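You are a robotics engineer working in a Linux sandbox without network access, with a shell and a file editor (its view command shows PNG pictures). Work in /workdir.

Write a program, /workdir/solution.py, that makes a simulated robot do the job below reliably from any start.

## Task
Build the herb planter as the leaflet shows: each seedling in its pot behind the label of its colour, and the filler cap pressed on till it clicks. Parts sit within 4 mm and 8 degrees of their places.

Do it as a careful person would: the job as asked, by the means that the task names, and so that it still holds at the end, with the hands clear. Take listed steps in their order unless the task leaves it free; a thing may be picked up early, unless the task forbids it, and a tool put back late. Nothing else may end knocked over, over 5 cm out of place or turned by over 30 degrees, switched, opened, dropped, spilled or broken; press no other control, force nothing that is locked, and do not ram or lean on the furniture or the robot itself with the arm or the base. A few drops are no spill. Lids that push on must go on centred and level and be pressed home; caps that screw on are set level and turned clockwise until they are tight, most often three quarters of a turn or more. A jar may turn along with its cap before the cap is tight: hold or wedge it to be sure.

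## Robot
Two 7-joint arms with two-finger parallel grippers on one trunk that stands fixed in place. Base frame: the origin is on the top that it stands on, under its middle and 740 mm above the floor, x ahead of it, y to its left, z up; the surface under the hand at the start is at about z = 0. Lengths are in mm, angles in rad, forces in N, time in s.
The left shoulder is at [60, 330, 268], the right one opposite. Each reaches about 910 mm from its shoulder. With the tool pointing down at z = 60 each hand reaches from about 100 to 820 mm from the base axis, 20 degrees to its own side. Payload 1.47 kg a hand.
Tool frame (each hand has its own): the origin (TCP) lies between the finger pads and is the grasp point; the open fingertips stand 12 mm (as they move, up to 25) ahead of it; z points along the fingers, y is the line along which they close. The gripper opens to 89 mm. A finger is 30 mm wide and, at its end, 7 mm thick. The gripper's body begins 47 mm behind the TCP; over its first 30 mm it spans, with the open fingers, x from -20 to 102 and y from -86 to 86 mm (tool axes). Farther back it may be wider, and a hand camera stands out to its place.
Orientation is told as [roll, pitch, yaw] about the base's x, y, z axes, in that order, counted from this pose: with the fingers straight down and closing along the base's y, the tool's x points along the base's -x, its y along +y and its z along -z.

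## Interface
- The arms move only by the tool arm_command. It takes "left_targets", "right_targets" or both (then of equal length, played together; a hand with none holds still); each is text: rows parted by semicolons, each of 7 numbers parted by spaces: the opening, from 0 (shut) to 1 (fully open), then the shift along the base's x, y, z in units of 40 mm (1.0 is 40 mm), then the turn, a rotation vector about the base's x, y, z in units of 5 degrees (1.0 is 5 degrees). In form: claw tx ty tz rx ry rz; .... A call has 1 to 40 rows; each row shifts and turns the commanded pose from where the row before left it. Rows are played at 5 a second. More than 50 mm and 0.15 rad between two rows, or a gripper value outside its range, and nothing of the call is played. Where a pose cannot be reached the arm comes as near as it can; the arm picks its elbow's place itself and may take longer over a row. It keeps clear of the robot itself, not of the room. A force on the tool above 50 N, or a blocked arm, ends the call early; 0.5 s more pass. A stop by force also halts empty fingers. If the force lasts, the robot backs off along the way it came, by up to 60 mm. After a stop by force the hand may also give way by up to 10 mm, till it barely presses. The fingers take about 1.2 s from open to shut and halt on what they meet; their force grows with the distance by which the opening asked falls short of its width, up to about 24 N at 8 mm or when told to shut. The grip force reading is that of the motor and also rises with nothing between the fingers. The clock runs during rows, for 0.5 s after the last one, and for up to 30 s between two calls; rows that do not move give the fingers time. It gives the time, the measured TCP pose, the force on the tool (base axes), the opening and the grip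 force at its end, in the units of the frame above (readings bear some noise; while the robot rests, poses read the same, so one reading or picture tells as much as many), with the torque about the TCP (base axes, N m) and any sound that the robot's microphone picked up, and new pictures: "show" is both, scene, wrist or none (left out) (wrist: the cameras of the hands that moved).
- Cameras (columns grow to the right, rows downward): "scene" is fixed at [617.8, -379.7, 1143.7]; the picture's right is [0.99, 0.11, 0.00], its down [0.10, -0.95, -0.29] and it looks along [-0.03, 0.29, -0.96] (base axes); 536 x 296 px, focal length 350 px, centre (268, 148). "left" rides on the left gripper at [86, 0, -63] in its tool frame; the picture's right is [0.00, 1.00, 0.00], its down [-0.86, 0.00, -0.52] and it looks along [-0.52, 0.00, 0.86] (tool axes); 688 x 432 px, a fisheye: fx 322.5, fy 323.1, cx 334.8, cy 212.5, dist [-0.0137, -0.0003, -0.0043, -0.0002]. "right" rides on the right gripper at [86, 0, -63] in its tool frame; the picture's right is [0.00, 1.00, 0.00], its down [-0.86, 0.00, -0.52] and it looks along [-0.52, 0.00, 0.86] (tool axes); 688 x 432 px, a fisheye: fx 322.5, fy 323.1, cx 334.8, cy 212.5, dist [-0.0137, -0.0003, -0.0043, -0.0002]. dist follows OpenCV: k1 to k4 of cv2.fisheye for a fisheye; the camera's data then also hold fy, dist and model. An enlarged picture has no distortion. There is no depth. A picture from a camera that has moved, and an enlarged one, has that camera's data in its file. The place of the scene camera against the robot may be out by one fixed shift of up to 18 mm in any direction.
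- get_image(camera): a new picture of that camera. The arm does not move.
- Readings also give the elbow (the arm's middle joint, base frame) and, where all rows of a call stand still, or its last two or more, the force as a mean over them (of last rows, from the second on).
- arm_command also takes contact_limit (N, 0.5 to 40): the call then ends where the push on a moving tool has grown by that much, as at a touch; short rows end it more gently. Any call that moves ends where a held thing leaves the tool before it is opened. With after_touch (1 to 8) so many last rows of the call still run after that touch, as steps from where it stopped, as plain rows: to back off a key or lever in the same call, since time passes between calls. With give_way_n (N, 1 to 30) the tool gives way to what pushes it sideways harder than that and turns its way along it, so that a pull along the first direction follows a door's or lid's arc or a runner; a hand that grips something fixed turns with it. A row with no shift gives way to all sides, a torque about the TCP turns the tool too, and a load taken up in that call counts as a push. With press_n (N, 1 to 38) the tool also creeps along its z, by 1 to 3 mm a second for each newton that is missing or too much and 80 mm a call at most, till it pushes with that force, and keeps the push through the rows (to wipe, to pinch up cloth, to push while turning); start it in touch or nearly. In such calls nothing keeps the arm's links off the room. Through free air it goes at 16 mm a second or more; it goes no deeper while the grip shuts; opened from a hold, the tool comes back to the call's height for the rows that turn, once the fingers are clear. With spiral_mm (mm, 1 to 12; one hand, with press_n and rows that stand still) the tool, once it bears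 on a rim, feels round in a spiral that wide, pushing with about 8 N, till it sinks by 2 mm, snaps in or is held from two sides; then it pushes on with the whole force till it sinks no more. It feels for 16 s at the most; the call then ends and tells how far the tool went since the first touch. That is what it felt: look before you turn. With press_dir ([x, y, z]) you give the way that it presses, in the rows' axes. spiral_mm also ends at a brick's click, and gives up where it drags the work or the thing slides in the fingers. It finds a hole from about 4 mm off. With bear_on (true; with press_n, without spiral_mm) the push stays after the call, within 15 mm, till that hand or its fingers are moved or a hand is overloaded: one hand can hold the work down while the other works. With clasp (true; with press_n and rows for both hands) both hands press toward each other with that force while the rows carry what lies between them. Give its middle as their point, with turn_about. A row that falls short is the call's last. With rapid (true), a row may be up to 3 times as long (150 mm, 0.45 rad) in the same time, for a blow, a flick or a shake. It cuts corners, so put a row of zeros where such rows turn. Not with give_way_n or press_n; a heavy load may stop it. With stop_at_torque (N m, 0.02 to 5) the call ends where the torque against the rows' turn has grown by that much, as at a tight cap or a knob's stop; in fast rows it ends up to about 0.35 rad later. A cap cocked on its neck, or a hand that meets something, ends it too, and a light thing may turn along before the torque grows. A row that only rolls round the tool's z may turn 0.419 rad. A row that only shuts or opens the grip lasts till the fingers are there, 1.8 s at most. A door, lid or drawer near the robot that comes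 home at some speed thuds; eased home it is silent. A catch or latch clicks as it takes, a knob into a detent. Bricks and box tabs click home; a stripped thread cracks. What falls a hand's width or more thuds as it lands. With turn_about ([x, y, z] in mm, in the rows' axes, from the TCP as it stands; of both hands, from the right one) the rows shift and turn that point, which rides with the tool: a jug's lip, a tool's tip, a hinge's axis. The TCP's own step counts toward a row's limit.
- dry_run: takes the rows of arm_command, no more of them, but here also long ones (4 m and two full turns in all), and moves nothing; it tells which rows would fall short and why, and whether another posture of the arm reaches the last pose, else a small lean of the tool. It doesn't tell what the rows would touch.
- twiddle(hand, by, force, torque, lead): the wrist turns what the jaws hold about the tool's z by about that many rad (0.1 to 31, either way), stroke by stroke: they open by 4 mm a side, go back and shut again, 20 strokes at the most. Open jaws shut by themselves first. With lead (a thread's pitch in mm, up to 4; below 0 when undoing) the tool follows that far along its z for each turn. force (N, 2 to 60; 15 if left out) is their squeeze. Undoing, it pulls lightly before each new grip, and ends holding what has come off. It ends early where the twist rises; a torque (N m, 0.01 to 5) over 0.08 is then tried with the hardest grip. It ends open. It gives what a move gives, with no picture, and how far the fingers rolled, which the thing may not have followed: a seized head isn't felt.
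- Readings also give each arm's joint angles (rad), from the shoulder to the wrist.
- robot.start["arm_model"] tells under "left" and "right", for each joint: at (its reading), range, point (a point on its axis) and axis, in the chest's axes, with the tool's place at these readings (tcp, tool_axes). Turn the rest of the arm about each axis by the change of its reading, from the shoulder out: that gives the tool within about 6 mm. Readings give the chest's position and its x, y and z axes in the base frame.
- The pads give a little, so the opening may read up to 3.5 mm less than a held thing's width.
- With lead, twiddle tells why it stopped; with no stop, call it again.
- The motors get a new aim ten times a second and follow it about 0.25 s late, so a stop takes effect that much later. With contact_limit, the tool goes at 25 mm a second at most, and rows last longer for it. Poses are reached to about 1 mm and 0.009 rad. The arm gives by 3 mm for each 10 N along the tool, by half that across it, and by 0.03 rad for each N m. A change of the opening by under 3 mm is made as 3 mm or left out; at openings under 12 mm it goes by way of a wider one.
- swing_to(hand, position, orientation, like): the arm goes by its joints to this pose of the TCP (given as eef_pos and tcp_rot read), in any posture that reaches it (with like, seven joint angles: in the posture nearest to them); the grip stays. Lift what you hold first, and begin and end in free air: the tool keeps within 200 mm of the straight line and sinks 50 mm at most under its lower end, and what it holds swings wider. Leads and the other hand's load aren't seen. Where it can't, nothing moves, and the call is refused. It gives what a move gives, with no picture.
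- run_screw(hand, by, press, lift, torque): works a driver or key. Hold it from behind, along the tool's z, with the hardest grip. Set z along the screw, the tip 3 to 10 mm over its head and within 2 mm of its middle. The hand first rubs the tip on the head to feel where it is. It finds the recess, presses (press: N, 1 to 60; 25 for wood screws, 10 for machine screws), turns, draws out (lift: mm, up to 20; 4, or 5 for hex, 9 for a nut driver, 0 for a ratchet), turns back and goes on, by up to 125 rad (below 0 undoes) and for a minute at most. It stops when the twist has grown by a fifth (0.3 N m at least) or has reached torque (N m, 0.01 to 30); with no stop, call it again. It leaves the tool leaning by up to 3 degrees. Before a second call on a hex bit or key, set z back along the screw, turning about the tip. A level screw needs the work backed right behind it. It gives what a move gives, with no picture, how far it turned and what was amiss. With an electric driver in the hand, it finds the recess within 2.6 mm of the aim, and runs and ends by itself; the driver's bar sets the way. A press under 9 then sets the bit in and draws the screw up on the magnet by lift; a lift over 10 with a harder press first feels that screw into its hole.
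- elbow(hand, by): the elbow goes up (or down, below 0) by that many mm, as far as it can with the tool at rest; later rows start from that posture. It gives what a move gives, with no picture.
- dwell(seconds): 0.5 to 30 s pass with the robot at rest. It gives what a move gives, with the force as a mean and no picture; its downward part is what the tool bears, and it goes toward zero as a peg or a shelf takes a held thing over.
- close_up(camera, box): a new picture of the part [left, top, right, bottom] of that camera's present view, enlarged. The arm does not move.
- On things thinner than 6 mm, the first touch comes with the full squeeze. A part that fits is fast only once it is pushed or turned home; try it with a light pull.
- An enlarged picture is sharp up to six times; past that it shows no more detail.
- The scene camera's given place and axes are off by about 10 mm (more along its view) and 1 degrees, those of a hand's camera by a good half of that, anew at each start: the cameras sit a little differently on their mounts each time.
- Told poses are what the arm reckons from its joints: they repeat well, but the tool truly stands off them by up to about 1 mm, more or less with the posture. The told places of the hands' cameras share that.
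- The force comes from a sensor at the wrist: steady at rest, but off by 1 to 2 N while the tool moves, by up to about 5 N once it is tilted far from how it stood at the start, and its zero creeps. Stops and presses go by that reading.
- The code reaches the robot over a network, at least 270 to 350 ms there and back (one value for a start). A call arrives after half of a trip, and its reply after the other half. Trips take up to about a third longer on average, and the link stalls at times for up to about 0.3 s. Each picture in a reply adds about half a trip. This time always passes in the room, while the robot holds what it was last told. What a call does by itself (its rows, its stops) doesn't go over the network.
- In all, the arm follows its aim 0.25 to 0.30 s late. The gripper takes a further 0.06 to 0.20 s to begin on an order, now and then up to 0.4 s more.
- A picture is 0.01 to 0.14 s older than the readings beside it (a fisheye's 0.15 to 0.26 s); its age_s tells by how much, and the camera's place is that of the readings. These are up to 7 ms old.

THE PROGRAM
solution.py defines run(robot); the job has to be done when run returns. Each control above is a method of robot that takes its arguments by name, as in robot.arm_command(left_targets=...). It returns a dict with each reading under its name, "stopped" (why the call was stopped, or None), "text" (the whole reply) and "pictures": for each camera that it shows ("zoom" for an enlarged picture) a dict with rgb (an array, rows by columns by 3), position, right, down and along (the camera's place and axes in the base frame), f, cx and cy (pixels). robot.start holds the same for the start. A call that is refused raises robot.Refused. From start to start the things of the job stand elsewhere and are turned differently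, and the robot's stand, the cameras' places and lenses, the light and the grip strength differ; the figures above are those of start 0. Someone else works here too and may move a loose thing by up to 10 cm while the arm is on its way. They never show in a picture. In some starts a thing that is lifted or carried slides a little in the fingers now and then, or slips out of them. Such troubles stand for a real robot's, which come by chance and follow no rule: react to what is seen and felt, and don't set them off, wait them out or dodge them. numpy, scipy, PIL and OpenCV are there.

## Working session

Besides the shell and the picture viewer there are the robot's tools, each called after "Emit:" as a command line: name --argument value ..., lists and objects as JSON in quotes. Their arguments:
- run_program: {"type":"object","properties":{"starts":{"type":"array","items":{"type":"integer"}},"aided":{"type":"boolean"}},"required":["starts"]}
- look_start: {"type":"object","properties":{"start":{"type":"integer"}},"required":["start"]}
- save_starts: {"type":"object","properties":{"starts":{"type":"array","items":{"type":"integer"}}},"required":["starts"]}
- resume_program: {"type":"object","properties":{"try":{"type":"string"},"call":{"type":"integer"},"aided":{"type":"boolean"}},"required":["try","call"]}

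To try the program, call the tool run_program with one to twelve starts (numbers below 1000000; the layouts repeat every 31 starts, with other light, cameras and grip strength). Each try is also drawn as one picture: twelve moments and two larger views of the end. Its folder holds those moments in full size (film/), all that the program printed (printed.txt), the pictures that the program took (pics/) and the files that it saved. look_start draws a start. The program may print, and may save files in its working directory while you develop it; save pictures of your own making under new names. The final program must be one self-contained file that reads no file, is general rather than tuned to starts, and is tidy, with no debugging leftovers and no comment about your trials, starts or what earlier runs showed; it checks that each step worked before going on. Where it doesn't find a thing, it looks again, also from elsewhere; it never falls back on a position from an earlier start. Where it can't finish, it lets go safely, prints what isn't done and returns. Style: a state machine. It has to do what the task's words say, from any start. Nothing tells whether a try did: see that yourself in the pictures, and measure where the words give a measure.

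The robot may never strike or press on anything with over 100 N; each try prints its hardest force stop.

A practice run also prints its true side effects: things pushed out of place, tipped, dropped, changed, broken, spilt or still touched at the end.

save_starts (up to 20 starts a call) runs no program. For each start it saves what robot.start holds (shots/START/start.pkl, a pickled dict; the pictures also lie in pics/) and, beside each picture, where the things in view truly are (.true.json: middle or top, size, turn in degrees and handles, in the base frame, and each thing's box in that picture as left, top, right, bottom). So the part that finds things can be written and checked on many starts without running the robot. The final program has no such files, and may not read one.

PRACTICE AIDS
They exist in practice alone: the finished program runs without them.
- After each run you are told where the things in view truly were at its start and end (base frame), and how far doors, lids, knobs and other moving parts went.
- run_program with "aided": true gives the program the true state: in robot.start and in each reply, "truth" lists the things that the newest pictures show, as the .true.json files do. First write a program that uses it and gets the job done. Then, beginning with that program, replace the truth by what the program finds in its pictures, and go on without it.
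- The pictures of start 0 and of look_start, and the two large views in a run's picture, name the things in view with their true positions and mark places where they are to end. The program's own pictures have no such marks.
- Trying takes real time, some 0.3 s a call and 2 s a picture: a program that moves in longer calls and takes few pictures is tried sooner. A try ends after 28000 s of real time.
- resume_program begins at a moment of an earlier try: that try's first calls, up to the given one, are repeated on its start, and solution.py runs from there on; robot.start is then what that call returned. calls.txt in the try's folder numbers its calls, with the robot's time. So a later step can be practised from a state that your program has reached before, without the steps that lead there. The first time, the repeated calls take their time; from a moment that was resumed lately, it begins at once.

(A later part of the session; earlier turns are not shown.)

```bash
cd /workdir/dev; cat src/10_geometry.py src/20_arm.py src/30_shapes.py
```

```text
"""Builds the herb planter of the leaflet.

The wrist camera finds every part by its colour and measures it by fitting a model of its edges. The trough goes
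on to the work mat; the other parts follow in the leaflet's order, each measured again in the fingers just above
its seat and checked by a picture once it is let go. Lengths are in mm and angles in degrees; poses are 4 x 4 frames.
"""
from dataclasses import dataclass, replace
from functools import cached_property
from itertools import chain, islice, product

import cv2
import numpy as np
from numpy.linalg import inv, norm
from scipy.ndimage import affine_transform, binary_erosion, distance_transform_edt, gaussian_filter, gaussian_filter1d
from scipy.spatial.transform import Rotation


# ---------------------------------------------------------------------------------------------------- frames

def frame(position=(0, 0, 0), axes=np.eye(3)):
    pose = np.eye(4)
    pose[:3, :3], pose[:3, 3] = axes, position
    return pose


def shift(x=0.0, y=0.0, z=0.0):
    return frame((x, y, z))


def spin(x=0.0, y=0.0, z=0.0):
    """The frame turned by this rotation vector."""
    return frame(axes=Rotation.from_rotvec((x, y, z), degrees=True).as_matrix())


def carried(pose, points):
    """Points of a frame (or of a stack of frames), in the frame's parent."""
    return np.asarray(points) @ np.swapaxes(pose[..., :3, :3], -1, -2) + pose[..., None, :3, 3]


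def turn_between(start, goal):
    return Rotation.from_matrix(goal[:3, :3] @ start[:3, :3].T).as_rotvec(degrees=True)


def angle_between(a, b):
    return np.degrees(np.arctan2(norm(np.cross(a, b)), np.dot(a, b)))


def tilt_of(pose):
    return angle_between(pose[:3, 2], (0, 0, 1))


def yaw_of(pose):
    return np.degrees(np.arctan2(pose[1, 0] - pose[0, 1], pose[0, 0] + pose[1, 1]))


def levelled(pose, height):
    """The pose stood upright at this height."""
    return shift(*pose[:2, 3], height) @ spin(z=yaw_of(pose))


def distance(a, b):
    return norm(a[:3, 3] - b[:3, 3])


def box_surface(low, high, step):
    """Points on the faces of a box."""
    counts = np.ceil((np.array(high) - low) / step).astype(int) + 1
    index = np.indices(counts).reshape(3, -1).T
    on_face = ((index == 0) | (index == counts - 1)).any(axis=1)
    return low + index[on_face] / (counts - 1) * (np.array(high) - low)


# ---------------------------------------------------------------------------------------------------- the arms

FULL_OPENING = 89.0
WRIST_BEHIND_TCP = 270.0
HAND_DOWN = np.diag([-1.0, 1.0, -1.0, 1.0])
CAMERA_MOUNT = shift(86, 0, -63) @ spin(y=-31.14) @ spin(z=90)


def tool_pose(position, yaw, lean=0.0):
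    """The hand pointing down, turned by yaw; a positive lean lowers its camera."""
    return frame(position) @ spin(z=yaw) @ spin(y=-lean) @ HAND_DOWN


def aimed_at(target, reach, yaw, lean):
    """The pose of the hand from which its camera looks at the target from that far."""
    camera = tool_pose((0, 0, 0), yaw, lean) @ CAMERA_MOUNT
    return tool_pose(np.array(target) - reach * camera[:3, 2] - camera[:3, 3], yaw, lean)


def fingertip(opening):
    """How far the fingertips stand ahead of the TCP."""
    return np.interp(opening, (0, 15, 30, 45, 60, 89), (24.6, 25.3, 25.0, 23.5, 21.2, 12.4))


def finger_pieces(opening):
    """Pads, ribs and links of both fingers, as point sets in the tool frame."""
    tip, half = fingertip(opening), opening / 2
    one = [box_surface((-16, half, tip - 40), (16, half + 7, tip), 4),
           box_surface((-8, half + 7, tip - 40), (8, half + 12, tip - 8), 5),
           box_surface((-16, half, -50), (16, half + 26, tip - 40), 8),
           box_surface((-16, 0, -77), (16, half + 43, -42), 10)]
    return one + [piece * (1, -1, 1) for piece in one]


def hand_points(*openings):
    body = [box_surface((-20, -50, -105), (104, 50, -47), 12), box_surface((-48, -62, -200), (48, 62, -77), 16),
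            box_surface((-62, -62, -330), (62, 62, -200), 22)]
    return np.vstack(body + [piece for opening in openings for piece in finger_pieces(opening)])


class Arm:
    """One arm with its gripper and wrist camera."""

    def __init__(self, robot, side):
        self.robot, self.side, self.sounds = robot, side, []
        self.slipped = False  # whether a move has ended because the held thing left the fingers
        self.take_in(robot.start)
        chest = frame(robot.start['chest position'], np.array(robot.start['chest axes']).T)
        self.shoulder = carried(chest, robot.start['arm_model'][side]['point'])[1]
        self.asked = min(self.width, FULL_OPENING)
        self.mount_error, self.white_balance = np.eye(4), np.ones(3)

    def take_in(self, reading):
        axes = Rotation.from_euler('xyz', reading[self.side + '_tcp_rot']).as_matrix()
        self.reading, self.pose = reading, frame(reading[self.side + '_eef_pos'], axes) @ HAND_DOWN
        if reading.get('heard'):
            self.sounds.append(str(reading['heard']))

    @property
    def width(self):
        return self.reading[self.side + '_gripper_width']

    @property
    def squeeze(self):
        return self.reading[self.side + '_grip_force']

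    def posture(self, pose):
        """The wrist's distance and bearing from the shoulder, and the tool's twist (0 to 360) against that bearing."""
        wrist = pose[:3, 3] - WRIST_BEHIND_TCP * pose[:3, 2] - self.shoulder
        bearing = np.degrees(np.arctan2(wrist[1], wrist[0]))
        return norm(wrist), bearing, (yaw_of(pose @ HAND_DOWN) - bearing) % 360

    def strain(self, pose):
        """0 for a comfortable pose, growing toward the ends of the arm's reach and the wrist's roll."""
        reach, _, twist = self.posture(pose)
        if not (215 < reach < 712 and 14 < twist < 346):
            return np.inf
        return max(0, reach - 660) / 15 + max(0, 300 - reach) / 30 + (abs(twist - 180) / 150) ** 4

    def track(self, start, goal):
        """Poses on the straight way from start to goal, with the wrist rolling the way round that it can."""
        ends = []
        for pose in (start, goal):
            yaw = sum(self.posture(pose)[1:])
            ends.append(np.r_[pose[:3, 3], yaw, turn_between(HAND_DOWN, spin(z=-yaw) @ pose)])
        change = ends[1] - ends[0]
        count = int(max(norm(change[:3]) / 30, (abs(change[3]) + norm(change[4:])) / 7)) + 2
        return [frame(e[:3]) @ spin(z=e[3]) @ spin(*e[4:]) @ HAND_DOWN for e in np.linspace(*ends, count)]

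    def rows(self, poses, step=40.0, turn_step=8.0):
        """Rows of arm_command through these poses; a repeated pose gives a row that stands still."""
        rows = []
        for start, goal in zip(poses, poses[1:]):
            move, turn = goal[:3, 3] - start[:3, 3], turn_between(start, goal)
            count = int(max(norm(move) / step, norm(turn) / turn_step)) + 1
            row = np.r_[self.asked / FULL_OPENING, move / count / 40, turn / count / 5]
            rows += [' '.join(f'{value:.5f}' for value in row)] * count
        return rows

    def play(self, rows, **options):
        """Plays the rows; tells why they were stopped, or None."""
        for first in range(0, len(rows), 40):
            targets = {self.side + '_targets': '; '.join(rows[first:first + 40])}
            self.take_in(self.robot.arm_command(**targets, **options))
            if self.reading['stopped']:
                self.slipped |= 'left the tool' in self.reading['stopped']
                return self.reading['stopped']
        return None

    def follow(self, poses, step=40.0, **options):
        return self.play(self.rows([self.pose, *poses], step), **options)

    def set_opening(self, opening):
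        self.asked = float(np.clip(opening, 0, FULL_OPENING))
        self.follow([self.pose] * 2)

    def can_follow(self, poses):
        """Whether the arm can go through these poses from where it is."""
        poses = [self.pose, *poses]
        sparse = poses[::len(poses) // 36 + 1] + poses[-1:]
        try:
            reply = self.robot.dry_run(**{self.side + '_targets': '; '.join(self.rows(sparse, 1000, 170))})
        except self.robot.Refused:
            return False
        return 'every row is in reach' in reply['text']

    def swing_to(self, pose, swivel=0.0):
        """Goes by the joints to this pose, elbow up and wrist in the middle of its roll; swivel turns the shoulder."""
        _, bearing, twist = self.posture(pose)
        sign = 1 if self.side == 'right' else -1
        like = np.radians([sign * bearing + swivel, 0, -swivel, 100, 0, 80, sign * (180 - twist)])
        orientation = Rotation.from_matrix((pose @ HAND_DOWN)[:3, :3]).as_euler('xyz')
        self.take_in(self.robot.swing_to(hand=self.side, position=pose[:3, 3].tolist(),
                                         orientation=orientation.tolist(), like=like.tolist()))

    def push_down(self, force, **options):
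        self.follow([self.pose] * 5, press_n=force, press_dir=[0, 0, -1], **options)

    def picture(self):
        return self.robot.get_image(camera=self.side)['pictures'][self.side]


# ---------------------------------------------------------------------------------------------------- shapes

COLOURS = {  # ranges of hue (degrees), saturation and brightness (0 to 1)
    'glass': ((48, 185), (0.03, 0.27), (0.15, 1)),
    'clay': ((2, 25), (0.36, 1), (0.12, 1)),
    'red': ((-18, 14), (0.25, 1), (0.15, 1)),
    'yellow': ((45, 75), (0.16, 1), (0.25, 1)),
    'green': ((78, 128), (0.25, 1), (0.10, 1)),
    'teal': ((170, 212), (0.14, 1), (0.08, 1)),
    'blue': ((198, 245), (0.20, 1), (0.12, 1)),
    'purple': ((265, 338), (0.14, 1), (0.08, 1)),
    'soil': ((-180, 180), (0, 1), (0, 0.40)),
    'white': ((-180, 180), (0, 0.085), (0.5, 1)),
    'pale': ((-180, 180), (0, 0.22), (0.3, 1)),
    'mat': ((100, 170), (0.10, 0.55), (0.15, 0.9)),
}
MATERIALS = ['air', *COLOURS, 'plain']
OPAQUE = MATERIALS.index('glass') + 1


class Shape:
    """A part's solid as a grid of coloured cells, and the edges that it shows. Its origin is the middle of its foot."""

    def __init__(self, length, width, height):
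        self.size = np.array([length, width, height], float)
        self.middle = self.size * (0, 0, 0.5)
        self.cell, self.edge_step = (1.0, 3.0) if length > 100 else (0.5, 1.5)
        self.corner = self.size * (-0.5, -0.5, 0) - 2 * self.cell
        self.cells = np.zeros(np.ceil(self.size / self.cell).astype(int) + 4, np.uint8)
        index = np.indices(self.cells.shape, sparse=True)
        self.x, self.y, self.z = (start + (i + 0.5) * self.cell for start, i in zip(self.corner, index))
        self.creases, self.flanks = [], []

    def line(self, start, end):
        """Points of a straight edge, each followed by the edge's direction."""
        way = np.subtract(end, start)
        count = int(norm(way) / self.edge_step) + 1
        return np.c_[start + (np.arange(count)[:, None] + 0.5) / count * way, np.tile(way / norm(way), (count, 1))]

    def ring(self, radius, z, x=0, y=0):
        angle = np.linspace(0, 2 * np.pi, int(max(20, 2 * np.pi * radius / self.edge_step)), endpoint=False)
        cos, sin = np.cos(angle), np.sin(angle)
        self.creases.append(np.c_[x + radius * cos, y + radius * sin, 0 * cos + z, -sin, cos, 0 * cos])
        return self

    def turned(self, material, profile, x=0, y=0, rounded=(), edged=True):
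        """Adds a round piece from (radius, z) pairs; those listed in rounded show no crease. Air cuts away."""
        radii, heights = np.array(profile, float).T
        inside = np.hypot(self.x - x, self.y - y) < np.interp(self.z, heights, radii, left=0, right=0)
        self.cells[inside] = MATERIALS.index(material)
        for i, (radius, z) in enumerate(profile if edged else ()):
            if i not in rounded:
                self.ring(radius, z, x, y)
            if i and material != 'air' and z - heights[i - 1] > 3:
                self.flanks.append((x, y, radii[i - 1], heights[i - 1], radius, z))
        return self

    def block(self, material, length, width, bottom, top, x=0, y=0, edges=('bottom', 'upright', 'top')):
        inside = (abs(self.x - x) < length / 2) & (abs(self.y - y) < width / 2) & (self.z > bottom) & (self.z < top)
        self.cells[inside] = MATERIALS.index(material)
        corners = [(x + i * length / 2, y + j * width / 2) for i, j in ((1, 1), (-1, 1), (-1, -1), (1, -1))]
        for a, b in zip(corners, corners[1:] + corners[:1]):
            ends = {'bottom': ((*a, bottom), (*b, bottom)), 'upright': ((*a, bottom), (*a, top)),
                    'top': ((*a, top), (*b, top))}
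            self.creases += [self.line(*ends[name]) for name in edges]
        return self

    def edges(self, eye):
        """Points and directions of all creases, and of the round pieces' outlines as seen from the eye."""
        edges = list(self.creases)
        for x, y, r0, z0, r1, z1 in self.flanks:
            bearing = np.arctan2(eye[1] - y, eye[0] - x)
            cosine = (r0 + (r1 - r0) * (eye[2] - z0) / (z1 - z0)) / max(np.hypot(eye[0] - x, eye[1] - y), 1e-6)
            for angle in bearing + np.arccos(cosine) * np.array([-1, 1]) if abs(cosine) < 1 else ():
                cos, sin = np.cos(angle), np.sin(angle)
                edges.append(self.line((x + r0 * cos, y + r0 * sin, z0), (x + r1 * cos, y + r1 * sin, z1)))
        return np.vstack(edges)

    @cached_property
    def core(self):
        return binary_erosion(self.cells > 0)

    def hides(self, points, eye):
        """Which of these points lie behind the shape itself."""
        rays = (eye - points) / norm(eye - points, axis=1, keepdims=True)
        steps = self.cell * np.r_[1.2:12:1.5, 13:90:3]
        index = ((points[:, None] + rays[:, None] * steps[:, None] - self.corner) / self.cell).astype(int)
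        index = np.clip(index, 0, np.array(self.cells.shape) - 1)
        return self.core[index[..., 0], index[..., 1], index[..., 2]].any(axis=1)

    @cached_property
    def surface(self):
        """Points all over the shape in random order, each followed by its material's number."""
        solid = self.cells > 0
        index = np.random.default_rng(0).permutation(np.argwhere(solid & ~binary_erosion(solid)))
        return np.c_[self.corner + (index + 0.5) * self.cell, self.cells[tuple(index.T)]]

    @cached_property
    def skin(self):
        """A few points of the surface for each of its colours. Glass shows its tint only toward its middle."""
        found = {name: self.surface[self.surface[:, 3] == MATERIALS.index(name), :3][:300] for name in COLOURS}
        found['glass'] = 0.55 * found['glass'][:100] + 0.45 * self.middle
        return {name: points for name, points in found.items() if len(points)}

    def bulk(self, count):
        return self.surface[:count, :3]
```

```bash
cd /workdir/dev; cat src/35_parts.py src/40_view.py
```

```text
# ---------------------------------------------------------------------------------------------------- the parts

HERBS = {'green': -95, 'purple': -25, 'yellow': 45}  # the leaflet's order, with each herb's place along the deck
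POT_ROW, LABEL_ROW = 14, -37
FILLER, GAUGE_HOLE = (104, -22), (104, 26)
LEDGE, RIM, DECK_TOP = 42.0, 48.6, 6.0
LEANS = (0, 10, -10, 20, -20, 30, -30, 45, -45)
SIDE_LEANS = (45, -45, 60, -60, 90, -90, 115, -115, 135, -135)


def trough_shape():
    shape = Shape(272, 112, RIM).block('teal', 272, 112, 0, RIM)
    shape.block('air', 260, 100, LEDGE, RIM, edges=('bottom', 'top'))
    shape.block('air', 250, 90, 4, LEDGE, edges=('top',))
    return shape.block('plain', 250, 90, 0, 4, edges=())


def deck_shape():
    shape = Shape(258, 98, 20).block('white', 258, 98, 0, DECK_TOP)
    for x in HERBS.values():
        shape.turned('air', [(21, 0), (21, DECK_TOP)], x, POT_ROW)
        shape.block('plain', 19, 10, DECK_TOP, 20, x, LABEL_ROW, edges=('top',))
        shape.block('air', 13, 4, 0, 20, x, LABEL_ROW, edges=('top',))
    for place, outer, inner in ((FILLER, 11.7, 8.8), (GAUGE_HOLE, 8.6, 5.5)):
        shape.turned('plain', [(outer, DECK_TOP), (outer, 18.4)], *place)
        shape.turned('air', [(inner, 0), (inner, 17.4), (inner + 1, 18.4)], *place, rounded=(0, 2))
    return shape


def seated_deck_shape():
    """The deck with the trough's rim round it, which shows even where the deck's own outline glares."""
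    return deck_shape().block('air', 272, 112, RIM - LEDGE, RIM - LEDGE, edges=('top',))


def pot_shape():
    shape = Shape(49, 49, 40).turned('clay', [(18, 0), (20, 2), (20, 26), (24.5, 26), (24.5, 40)], rounded=(0, 2))
    return shape.turned('air', [(17, 4), (17, 38), (19, 40)], rounded=(0,))


def seedling_shape(colour):
    shape = Shape(32, 32, 68).turned('soil', [(13.5, 0), (16, 12), (16, 44.5), (14.5, 46)], rounded=(1, 3))
    return shape.turned(colour, [(3, 50), (10, 55), (11, 61), (7, 67)], edged=False)


def cloche_shape():
    shape = Shape(56, 56, 80).turned('glass', [(28, 0), (28, 52), (22, 61), (7, 66)], rounded=(2, 3))
    return shape.turned('teal', [(7, 66), (7, 78), (5, 80)], rounded=(2,))


def label_shape(colour):
    shape = Shape(38, 6, 42).block('plain', 12, 3, 0.7, 24.7, edges=('bottom', 'upright'))
    return shape.block(colour, 37.8, 5.6, 24.7, 42)


def gauge_shape():
    shape = Shape(15, 15, 76).turned('plain', [(5, 0.5), (5, 40)], rounded=(1,))
    shape.turned('pale', [(7.5, 40), (7.5, 75)])
    return shape.turned('red', [(7.5, 42), (7.5, 54)])


def cap_shape():
    shape = Shape(26, 26, 19).turned('blue', [(6.8, 0), (8.3, 1.5), (8.3, 8)], rounded=(1, 2))
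    return shape.turned('blue', [(13, 8), (13, 16.5), (10.5, 19)], rounded=(2,))


@dataclass
class Grip:
    """A way to hold a part: the tool's pose in the part's frame, the part's width there, and the jaws' openings."""
    pose: np.ndarray
    width: float
    wide: float
    shut: float
    slack: float  # how far short of this pose the fingers still hold
    cost: float


def grips(width, floor, slack, waists=(), depth=12.0, place=np.eye(4), leans=LEANS, play=16.0, squeeze=None, cost=0.0):
    """Grips across this width, leaning about the line along which the fingers close.

    From above, the fingers come down to the part's height floor. A part that lies on its side they hold at one of
    the heights waists, reaching past its axis by depth. Without a squeeze they are told to shut.
    """
    tips = []
    for lean in leans:
        sin = np.sin(np.radians(lean))
        tips.append((lean, 10 * sin, floor + 14 * abs(sin), slack, cost))
    for waist, lean in product(waists, SIDE_LEANS):
        sin, cos = np.sin(np.radians(lean)), np.cos(np.radians(lean))
        x, z = np.sign(sin) * (depth - 14 * abs(cos)), waist - 11 * abs(sin) * np.sign(round(cos, 3))
        tips.append((lean, x, z, max(2.5, depth - 4), cost + 1))
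    return [Grip(place @ tool_pose((x, 0, z), 0, lean) @ shift(z=-fingertip(width)), width, width + play,
                 width - squeeze if squeeze else 0.0, *others) for lean, x, z, *others in tips]


@dataclass
class Rest:
    """A way in which a part may stand or lie, how far a guess at it may be off, and how unlikely it is."""
    pose: np.ndarray
    spread: tuple
    doubt: float
    bias: float = 0.0  # how much nearer to its foot its patch of colour is centred than when it stands


def rests(shape, tipped, yaws=(0,), sway=0.7, doubt=0.0, bias=0.0):
    centred = tipped @ shift(z=-shape.size[2] / 2)
    pose = shift(z=-carried(centred, shape.bulk(3000))[:, 2].min()) @ centred
    off = 3 + 0.025 * shape.size[0]
    turn = np.ptp(yaws) / len(yaws) / 2 + 0.01
    return [Rest(spin(z=yaw) @ pose, (off, off, 5, sway, sway, turn), doubt, bias) for yaw in yaws]


@dataclass(eq=False)
class Kind:
    """A sort of part. mark is the colour by which it is found; turns are the yaws that leave it looking the same."""
    name: str
    shape: Shape
    mark: str
    turns: range
    grips: list
    rests: list
    count: int = 1
    stands: bool = True  # whether it stays upright on a bare top

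    @cached_property
    def slants(self):
        """All the ways in which it may lean on something."""
        rolls = range(0, 180, 30) if len(self.turns) == 2 else (0,)
        return [Rest(spin(z=yaw) @ spin(y=tilt) @ spin(z=roll), (4, 4, 4, 7, 7, 7), 0.06)
                for tilt in range(0, 181, 20)
                for yaw in np.linspace(0, 360, 1 + int(18 * np.sin(np.radians(tilt))), endpoint=False)
                for roll in rolls]

    @cached_property
    def lying(self):
        """Some of the ways in which it may lie on its side."""
        poses = [rest.pose for rest in self.rests if 70 < tilt_of(rest.pose) < 100]
        return poses[::len(poses) // 13 + 1]

    def settled(self, pose):
        """The pose nearest to this one in which the part rests on the table, with its middle over the same spot."""
        ups = [((pose @ spin(z=turn))[:3, :3] @ row[:3], row[3])
               for row in np.unique([rest.pose[2] for rest in self.rests], axis=0) for turn in self.turns]
        up, height = max(ups, key=lambda pair: pair[0][2])
        turned = frame(axes=Rotation.align_vectors([(0, 0, 1)], [up])[0].as_matrix() @ pose[:3, :3])
        return shift(*(carried(pose - turned, self.shape.middle))[0, :2], height) @ turned

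    def nearest_turn(self, pose, other):
        """Of the poses that look the same as this one, that which is turned least from the other."""
        return min((pose @ spin(z=turn) for turn in self.turns), key=lambda turned: norm(turn_between(turned, other)))


def catalogue():
    half, full, flip = range(0, 180, 15), range(0, 360, 15), range(0, 360, 180)

    def round_kind(name, shape, mark, holds, tipped, **others):
        poses = rests(shape, spin()) + rests(shape, spin(), sway=8, doubt=0.03)
        for tip in tipped:
            poses += rests(shape, spin(y=tip), full[::2] if tip < 180 else (0,), sway=2, doubt=0.05)
        return Kind(name, shape, mark, full, holds, poses, **others)

    trough, deck = trough_shape(), deck_shape()
    wall, web = shift(y=-50.5), shift((HERBS['purple'] + HERBS['yellow']) / 2, POT_ROW)
    by_wall = [grip for yaw in flip for grip in grips(11, 8, 8, place=wall @ spin(z=yaw), leans=(0,), play=25)]
    by_web = [grip for yaw in (90, 270) for grip in grips(28, -5, 7, place=web @ spin(z=yaw), leans=(0,), play=30)]
    by_knob_or_glass = grips(14, 66, 4, play=20) + grips(56, 32, 8, (36, 14), cost=1.0)
    kinds = [Kind('trough', trough, 'teal', flip, by_wall, rests(trough, spin(), half, sway=2.5)),
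             Kind('deck', deck, 'white', range(1), by_web, []),
             round_kind('pot', pot_shape(), 'clay', grips(49, 28.5, 4, (33,)), (80, 180), count=3),
             round_kind('cloche', cloche_shape(), 'teal', by_knob_or_glass, (90, 106, 134), count=3),
             round_kind('gauge', gauge_shape(), 'red', grips(15, 54, 8, (60,), 6, play=20), (90,), stands=False),
             round_kind('cap', cap_shape(), 'blue', grips(26, 9.3, 3, (13,), 9), (54, 90, 180))]
    gently = grips(32, 34, 5, (32, 18), squeeze=3.0)
    by_sides = grips(38, 27, 6, (33, 43), 2, place=spin(z=90))
    by_faces = grips(5.6, 29, 4, (33,), -4, play=14, cost=2.0)
    lying = shift(z=21.3) @ spin(x=90)
    by_ends = [grip for yaw in flip for grip in grips(41.3, -2, 1.2, place=lying @ spin(z=yaw), cost=1.0)]
    for colour in HERBS:
        seedling, label = seedling_shape(colour), label_shape(colour)
        poses = rests(label, spin(), half) + rests(label, spin(x=90), full, sway=2, doubt=0.05, bias=7)
        kinds += [round_kind(colour + ' seedling', seedling, colour, gently, (90,)),
                  Kind(colour + ' label', label, colour, flip, by_sides + by_faces + by_ends, poses, stands=False)]
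    return {kind.name: kind for kind in kinds}


@dataclass(eq=False)
class Step:
    """One part of the leaflet: its seat in the frame of what carries it, and how deep that lies under its mouth."""
    kind: Kind
    carrier: Kind
    seat: np.ndarray
    depth: float
    part: 'Part' = None
    tries: int = 0
    inspected: bool = False
    failed: tuple = ()  # poses of the hand in which a grip came to nothing


def leaflet(kinds):
    deck = kinds['deck']
    steps = [Step(kinds['trough'], None, np.eye(4), 0), Step(deck, kinds['trough'], shift(z=LEDGE), RIM - LEDGE)]
    steps += [Step(kinds['pot'], deck, shift(x, POT_ROW, -20), 26) for x in HERBS.values()]
    steps += [Step(kinds[colour + ' seedling'], deck, shift(x, POT_ROW, -16), 36) for colour, x in HERBS.items()]
    steps += [Step(kinds['cloche'], deck, shift(x, POT_ROW, DECK_TOP), 14) for x in HERBS.values()]
    steps += [Step(kinds[colour + ' label'], deck, shift(x, LABEL_ROW, DECK_TOP), 14) for colour, x in HERBS.items()]
    steps += [Step(kinds['gauge'], deck, shift(*GAUGE_HOLE, -21.7), 40)]
    return steps + [Step(kinds['cap'], deck, shift(*FILLER, 10.4), 9)]


# ---------------------------------------------------------------------------------------------------- pictures

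EDGE_BLURS = (1.0, 2.5, 6.0)
STRAY = 0.005       # what it counts against a pose to lie one spread from the guess
CANNOT_TELL = 0.45  # the agreement of a colour that is hidden or too dark
SURE = 0.52         # the score that leaves no doubt of a match


class View:
    """One picture of a wrist camera."""

    def __init__(self, arm, picture, load=None):
        self.arm, self.rgb, self.opening, self.load = arm, picture['rgb'], arm.width, load
        self.focal, self.centre = np.array([picture['f'], picture['fy']]), np.array([picture['cx'], picture['cy']])
        self.lens = np.r_[picture['dist'][::-1], 1]
        axes = Rotation.from_matrix(np.array([picture['right'], picture['down'], picture['along']]).T).as_matrix()
        self.told = frame(picture['position'], axes)
        self.tool = self.told @ inv(CAMERA_MOUNT)

    @property
    def camera(self):
        return self.told @ self.arm.mount_error

    def forget(self):
        """Drops what was worked out before the camera's mount and colour cast were known."""
        for name in ('clear', 'beyond_load', 'colours', 'edge_maps'):
            self.__dict__.pop(name, None)

    @property
    def eye(self):
        return self.camera[:3, 3]

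    def project(self, points):
        camera = self.camera
        local = (points - camera[:3, 3]) @ camera[:3, :3]
        radius = np.hypot(local[..., 0], local[..., 1]) + 1e-9
        angle = np.minimum(np.arctan2(radius, local[..., 2]), 1.5)
        bent = angle * np.polyval(self.lens, angle ** 2)
        return local[..., :2] * (bent / radius)[..., None] * self.focal + self.centre

    def point_at(self, pixel, height):
        """Where the ray through a pixel comes down to this height."""
        offset = (pixel - self.centre) / self.focal
        radius = angle = norm(offset) + 1e-9
        for _ in range(5):
            angle = radius / np.polyval(self.lens, angle ** 2)
        ray = self.camera[:3, :3] @ np.r_[np.sin(angle) * offset / radius, np.cos(angle)]
        return self.eye + (height - self.eye[2]) * ray / min(ray[2], -0.05)

    def scale_at(self, point):
        """Pixels for each millimetre."""
        return self.focal[0] / norm(point - self.eye)

    def read(self, image, pixels):
        index = np.clip(pixels + 0.5, 0, np.array(image.shape[1::-1]) - 1).astype(int)
        return image[index[..., 1], index[..., 0]]

    @cached_property
    def clear(self):
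        """The pixels that show the room, not the lens's rim or the fingers."""
        mask = np.zeros(self.rgb.shape[:2], np.uint8)
        cv2.circle(mask, tuple(self.centre.astype(int).tolist()), int(self.focal[0] * 1.02), 1, -1)
        for piece in finger_pieces(self.opening):
            cv2.fillConvexPoly(mask, self.hull(carried(self.tool, piece)), 0)
        return cv2.erode(mask, np.ones((7, 7), np.uint8), borderValue=0)

    @cached_property
    def beyond_load(self):
        """The clear pixels that the held part doesn't cover."""
        mask = self.clear.copy()
        if self.load is not None:
            cv2.fillConvexPoly(mask, self.hull(carried(self.tool, self.load)), 0)
        return cv2.erode(mask, np.ones((3, 3), np.uint8))

    def hull(self, points):
        return cv2.convexHull(self.project(points).round().astype(np.int32))

    @cached_property
    def colours(self):
        """For each colour, how well each pixel agrees with it (0 to 1)."""
        balanced = np.clip(cv2.GaussianBlur(self.rgb, (0, 0), 0.7) * self.arm.white_balance / 255, 0, 1)
        hue, saturation, value = cv2.split(cv2.cvtColor(balanced.astype(np.float32), cv2.COLOR_RGB2HSV))

        def within(values, low, high, softness):
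            return np.clip(0.5 + np.minimum(values - low, high - values) / softness, 0, 1)

        maps = {}
        for name, (hues, saturations, values) in COLOURS.items():
            middle, half = np.mean(hues), np.ptp(hues) / 2
            agrees = within(abs((hue - middle + 180) % 360 - 180), -9, half + 9 * (half >= 180), 6)
            for channel, (low, high) in ((saturation, saturations), (value, values)):
                agrees = agrees * within(channel, low - (low == 0), high + (high == 1), 0.08)
            maps[name] = (agrees * self.clear).astype(np.float32)
        maps['yellow'][self.rgb[..., 0] > 249] *= CANNOT_TELL  # glaring wood looks yellow too
        maps['glass'] = np.maximum(maps['glass'], 0.25 * self.clear, dtype=np.float32)  # what is in it hides the tint
        maps['teal'] = np.maximum(maps['teal'], CANNOT_TELL * self.clear * (value < 0.14), dtype=np.float32)
        return maps

    @cached_property
    def edge_maps(self):
        """Thin edges as vectors of twice their normal's angle, blurred by each of EDGE_BLURS."""
        image = cv2.GaussianBlur(self.rgb.astype(np.float32), (0, 0), 0.8)
        dx, dy = cv2.Sobel(image, -1, 1, 0), cv2.Sobel(image, -1, 0, 1)
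        thin = cv2.Canny((4 * dx).astype(np.int16), (4 * dy).astype(np.int16), 40, 70, L2gradient=True) > 0
        xx, yy, xy = (dx * dx).sum(2), (dy * dy).sum(2), (dx * dy).sum(2)
        vectors = np.dstack([xx - yy, 2 * xy]) * (thin * self.clear / (xx + yy + 1500))[..., None]
        maps = [cv2.GaussianBlur(vectors.astype(np.float32), (0, 0), blur) * blur * 2.5 for blur in EDGE_BLURS]
        return [m / np.maximum(1, norm(m, axis=2, keepdims=True)) for m in maps]


def blobs(mask):
    """Middle and area (of the convex hull, in pixels) of each patch in a mask."""
    mask = cv2.morphologyEx(mask, cv2.MORPH_CLOSE, np.ones((3, 3), np.uint8))
    for contour in cv2.findContours(mask, cv2.RETR_EXTERNAL, cv2.CHAIN_APPROX_SIMPLE)[0]:
        moments = cv2.moments(cv2.convexHull(contour))
        if moments['m00'] > 12:
            yield np.array([moments['m10'], moments['m01']]) / moments['m00'], moments['m00']


class Outline:
    """The edges and colours that a view should show of a shape that is near this pose."""

    def __init__(self, view, shape, pose, visible):
        self.view = view
        self.scale = view.scale_at(carried(pose, shape.middle)[0])
        eye = carried(inv(pose), [view.eye])[0]
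        edges = shape.edges(eye)
        edges = edges[~shape.hides(edges[:, :3], eye)]
        seen = visible(view, carried(pose, edges[:, :3]))
        self.share = seen.mean() if len(seen) else 0.0
        self.points = edges[seen, :3]
        along = (view.project(carried(pose, self.points + 0.1 * edges[seen, 3:]))
                 - view.project(carried(pose, self.points))) * 10
        self.lengths = np.minimum(norm(along, axis=1) * shape.edge_step, 4) + 1e-9
        angle = np.arctan2(along[:, 0], -along[:, 1])
        self.normals, self.doubled = np.c_[np.cos(angle), np.sin(angle)], np.c_[np.cos(2 * angle), np.sin(2 * angle)]
        self.weight = self.lengths.sum()
        self.skin = {}
        for colour, points in shape.skin.items():
            points = points if colour == 'glass' else points[~shape.hides(points, eye)]
            points = points[visible(view, carried(pose, points))]
            if len(points) > 8:
                self.skin[colour] = points
        self.targets = self.trust = None

    def edge_score(self, poses, level=0):
        vectors = self.view.read(self.view.edge_maps[level], self.view.project(carried(poses, self.points)))
        return (vectors * self.doubled).sum(-1) @ self.lengths / self.weight

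    def colour_score(self, poses):
        scores = [self.view.read(self.view.colours[colour], self.view.project(carried(poses, points))).mean(-1)
                  for colour, points in self.skin.items()]
        return np.prod(scores, axis=0) ** (1 / len(scores)) if scores else CANNOT_TELL

    def snap(self, pose, gate):
        """Finds for each edge point the picture's edge that lies across from it, within about gate pixels."""
        offsets = np.arange(-int(5 * gate + 4), int(5 * gate + 5)) / 2
        pixels = self.view.project(carried(pose, self.points))
        across = pixels[:, None] + self.normals[:, None] * offsets[:, None]
        image, sideways = self.view.rgb.astype(np.float32), self.normals[:, None, ::-1] * (-1, 1)
        profile = sum(cv2.remap(image, (across + k * sideways).astype(np.float32), None, cv2.INTER_CUBIC)
                      for k in (-1, 0, 1)) / 3
        strength = 2 * norm(gaussian_filter1d(profile, 1.6, axis=1, order=1, mode='nearest'), axis=2)
        before, here, after = strength[:, :-2], strength[:, 1:-1], strength[:, 2:]
        peaks = (here > before) & (here >= after) & (here > 2)
        merit = peaks * np.sqrt(here) * np.exp(-0.5 * (offsets[1:-1] / gate) ** 2)
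        best = np.arange(len(merit)), merit.argmax(axis=1)
        fine = (before - after)[best] / np.minimum((before + after - 2 * here)[best], -1e-9) / 4
        offset = offsets[1:-1][best[1]] + np.clip(fine, -0.5, 0.5)
        self.targets = pixels + self.normals * offset[:, None]
        trust = peaks[best] * np.minimum(here[best] / 15, 1) * self.lengths / 25 / (1 + (offset / gate) ** 2)
        self.trust = np.sqrt(trust) / max(0.4, 0.15 * self.scale)

    def misses(self, pose):
        """How far the edge points lie from the edges found for them, weighted by trust."""
        return ((self.view.project(carried(pose, self.points)) - self.targets) * self.normals).sum(1) * self.trust


@dataclass
class Match:
    """A pose of a part, and how well edges and colours agree with it (0 to 1)."""
    pose: np.ndarray
    edges: float = 0.0
    colours: float = 0.0
    doubt: float = 0.0
    views: int = 0
    faint: bool = False  # glass has faint edges, for which its tint makes up

    @property
    def score(self):
        return 0.7 * self.edges + 0.3 * self.colours - self.doubt

    @property
    def good(self):
        """Whether it may be taken for the part, if that is known to be near."""
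        enough = [(0.3, 0.35), (0.48, 0.12)] + [(0.23, 0.52)] * self.faint
        return any(self.edges > edges and self.colours > colours for edges, colours in enough)

    @property
    def plain(self):
        """Whether the pose is exact enough to judge the part's seat by."""
        return self.good and self.edges > (0.36 if self.faint and self.colours > 0.52 else 0.45)

    @property
    def telling(self):
        """Whether it may be taken for a part that could be anywhere."""
        return self.good and self.colours > 0.35 and self.score > (0.3 if self.views > 1 else SURE)


def outlines_of(shape, pose, views, visible):
    outlines = [Outline(view, shape, pose, visible) for view in views]
    return [outline for outline in outlines if len(outline.points) > (15 if outline.share > 0.2 else 50)]


def agreement(outlines, poses, level=0):
    """Edge and colour scores over all outlines; little to be seen gives a low score."""
    total = sum(outline.weight for outline in outlines) + 10
    return (sum(outline.weight * outline.edge_score(poses, level) for outline in outlines) / total,
            sum(outline.weight * outline.colour_score(poses) for outline in outlines) / total)


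def fit(shape, guess, spread, views, visible, axes=np.eye(3), trusted=True):
    """The pose near the guess that agrees best with the views.

    spread tells how far the guess may be off: shifts along the axes and turns about them.
    """
    middle = carried(guess, shape.middle)[0]
    spread, chance = np.array(spread, float), np.random.default_rng(0)

    def poses_at(x):
        poses = np.tile(guess, (len(x), 1, 1))
        turns = Rotation.from_rotvec(x[:, 3:] * spread[3:] @ axes.T, degrees=True).as_matrix()
        poses[:, :3, :3] = turns @ guess[:3, :3]
        poses[:, :3, 3] = turns @ (guess[:3, 3] - middle) + middle + x[:, :3] * spread[:3] @ axes.T
        return poses

    def sample():
        x, scatter, outlines = np.zeros(6), np.eye(6), []
        lever = spread * np.r_[1, 1, 1, [np.radians(norm(shape.size) / 4)] * 3]
        for attempt in range(9):
            if attempt % 3 == 0:
                outlines = outlines_of(shape, poses_at(x[None])[0], views, visible)
            scale = max([outline.scale for outline in outlines], default=0)
            pixels = np.sqrt(np.diag(scatter) @ lever ** 2 / 3) * scale
            if pixels < 0.8:
                break
            trials = np.vstack([x, chance.multivariate_normal(x, scatter, 150)])
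            edges, colours = agreement(outlines, poses_at(trials), np.searchsorted((2.5, 7), pixels))
            best = trials[np.argsort(STRAY * (trials ** 2).sum(1) - edges - 0.6 * colours)[:12]]
            x, scatter = best.mean(0), 0.8 * np.cov(best.T) + 0.2 * scatter
        return x

    def settle(x):
        outlines = []
        for attempt, gate in enumerate((2.5, 2.0, 1.5, 1.2, 1.0, 0.8, 0.8)):
            pose = poses_at(x[None])[0]
            if attempt % 3 == 0:
                outlines = outlines_of(shape, pose, views, visible)
            for outline in outlines:
                outline.snap(pose, gate)
            x = improve(lambda y: np.concatenate([y] + [o.misses(poses_at(y[None])[0]) for o in outlines]), x)
        pose = poses_at(x[None])[0]
        return Match(pose, *agreement(outlines, pose), STRAY * x @ x, len(outlines), 'glass' in shape.skin)

    starts = [np.zeros(6)] * trusted + [sample()]
    return max(map(settle, starts), key=lambda match: match.score)


def white_balance(pixels):
    """The gains that make these pixels grey, leaving out dark and glaring ones."""
    pixels = pixels[(pixels.min(axis=1) > 140) & (pixels.max(axis=1) < 246)].astype(float)
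    return 1 / np.median(pixels / pixels.mean(axis=1, keepdims=True), axis=0) if len(pixels) > 30 else np.ones(3)


def improve(residuals, x):
    """One Gauss-Newton step."""
    here = residuals(x)
    slopes = np.array([residuals(x + 1e-4 * unit) - here for unit in np.eye(len(x))]).T / 1e-4
    return x - np.linalg.lstsq(slopes, here, rcond=None)[0]


def calibrate(arm, shape, seen, visible):
    """Finds how the camera truly sits on its mount from views of one part, given with the pose that each showed."""
    outlines, poses = [Outline(view, shape, pose, visible) for view, pose in seen.items()], list(seen.values())
    for outline, pose in zip(outlines, poses):
        outline.snap(pose, 1.0)
    mount_error, x = arm.mount_error, np.zeros(12)

    def apply(y):
        arm.mount_error = mount_error @ shift(*y[:3]) @ spin(*y[3:6])
        return poses[-1] @ shift(*y[6:9]) @ spin(*y[9:])

    def residuals(y):
        pose = apply(y)
        return np.concatenate([y[:3] / 4, y[3:6] / 0.5] + [outline.misses(pose) for outline in outlines])

    for gate in (None, None, 1.5, 1.0, 0.8):
        for outline in outlines if gate else ():
            outline.snap(apply(x), gate)
        x = improve(residuals, x)
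    pose = apply(x)
    return Match(pose, *agreement(outlines, pose))
```

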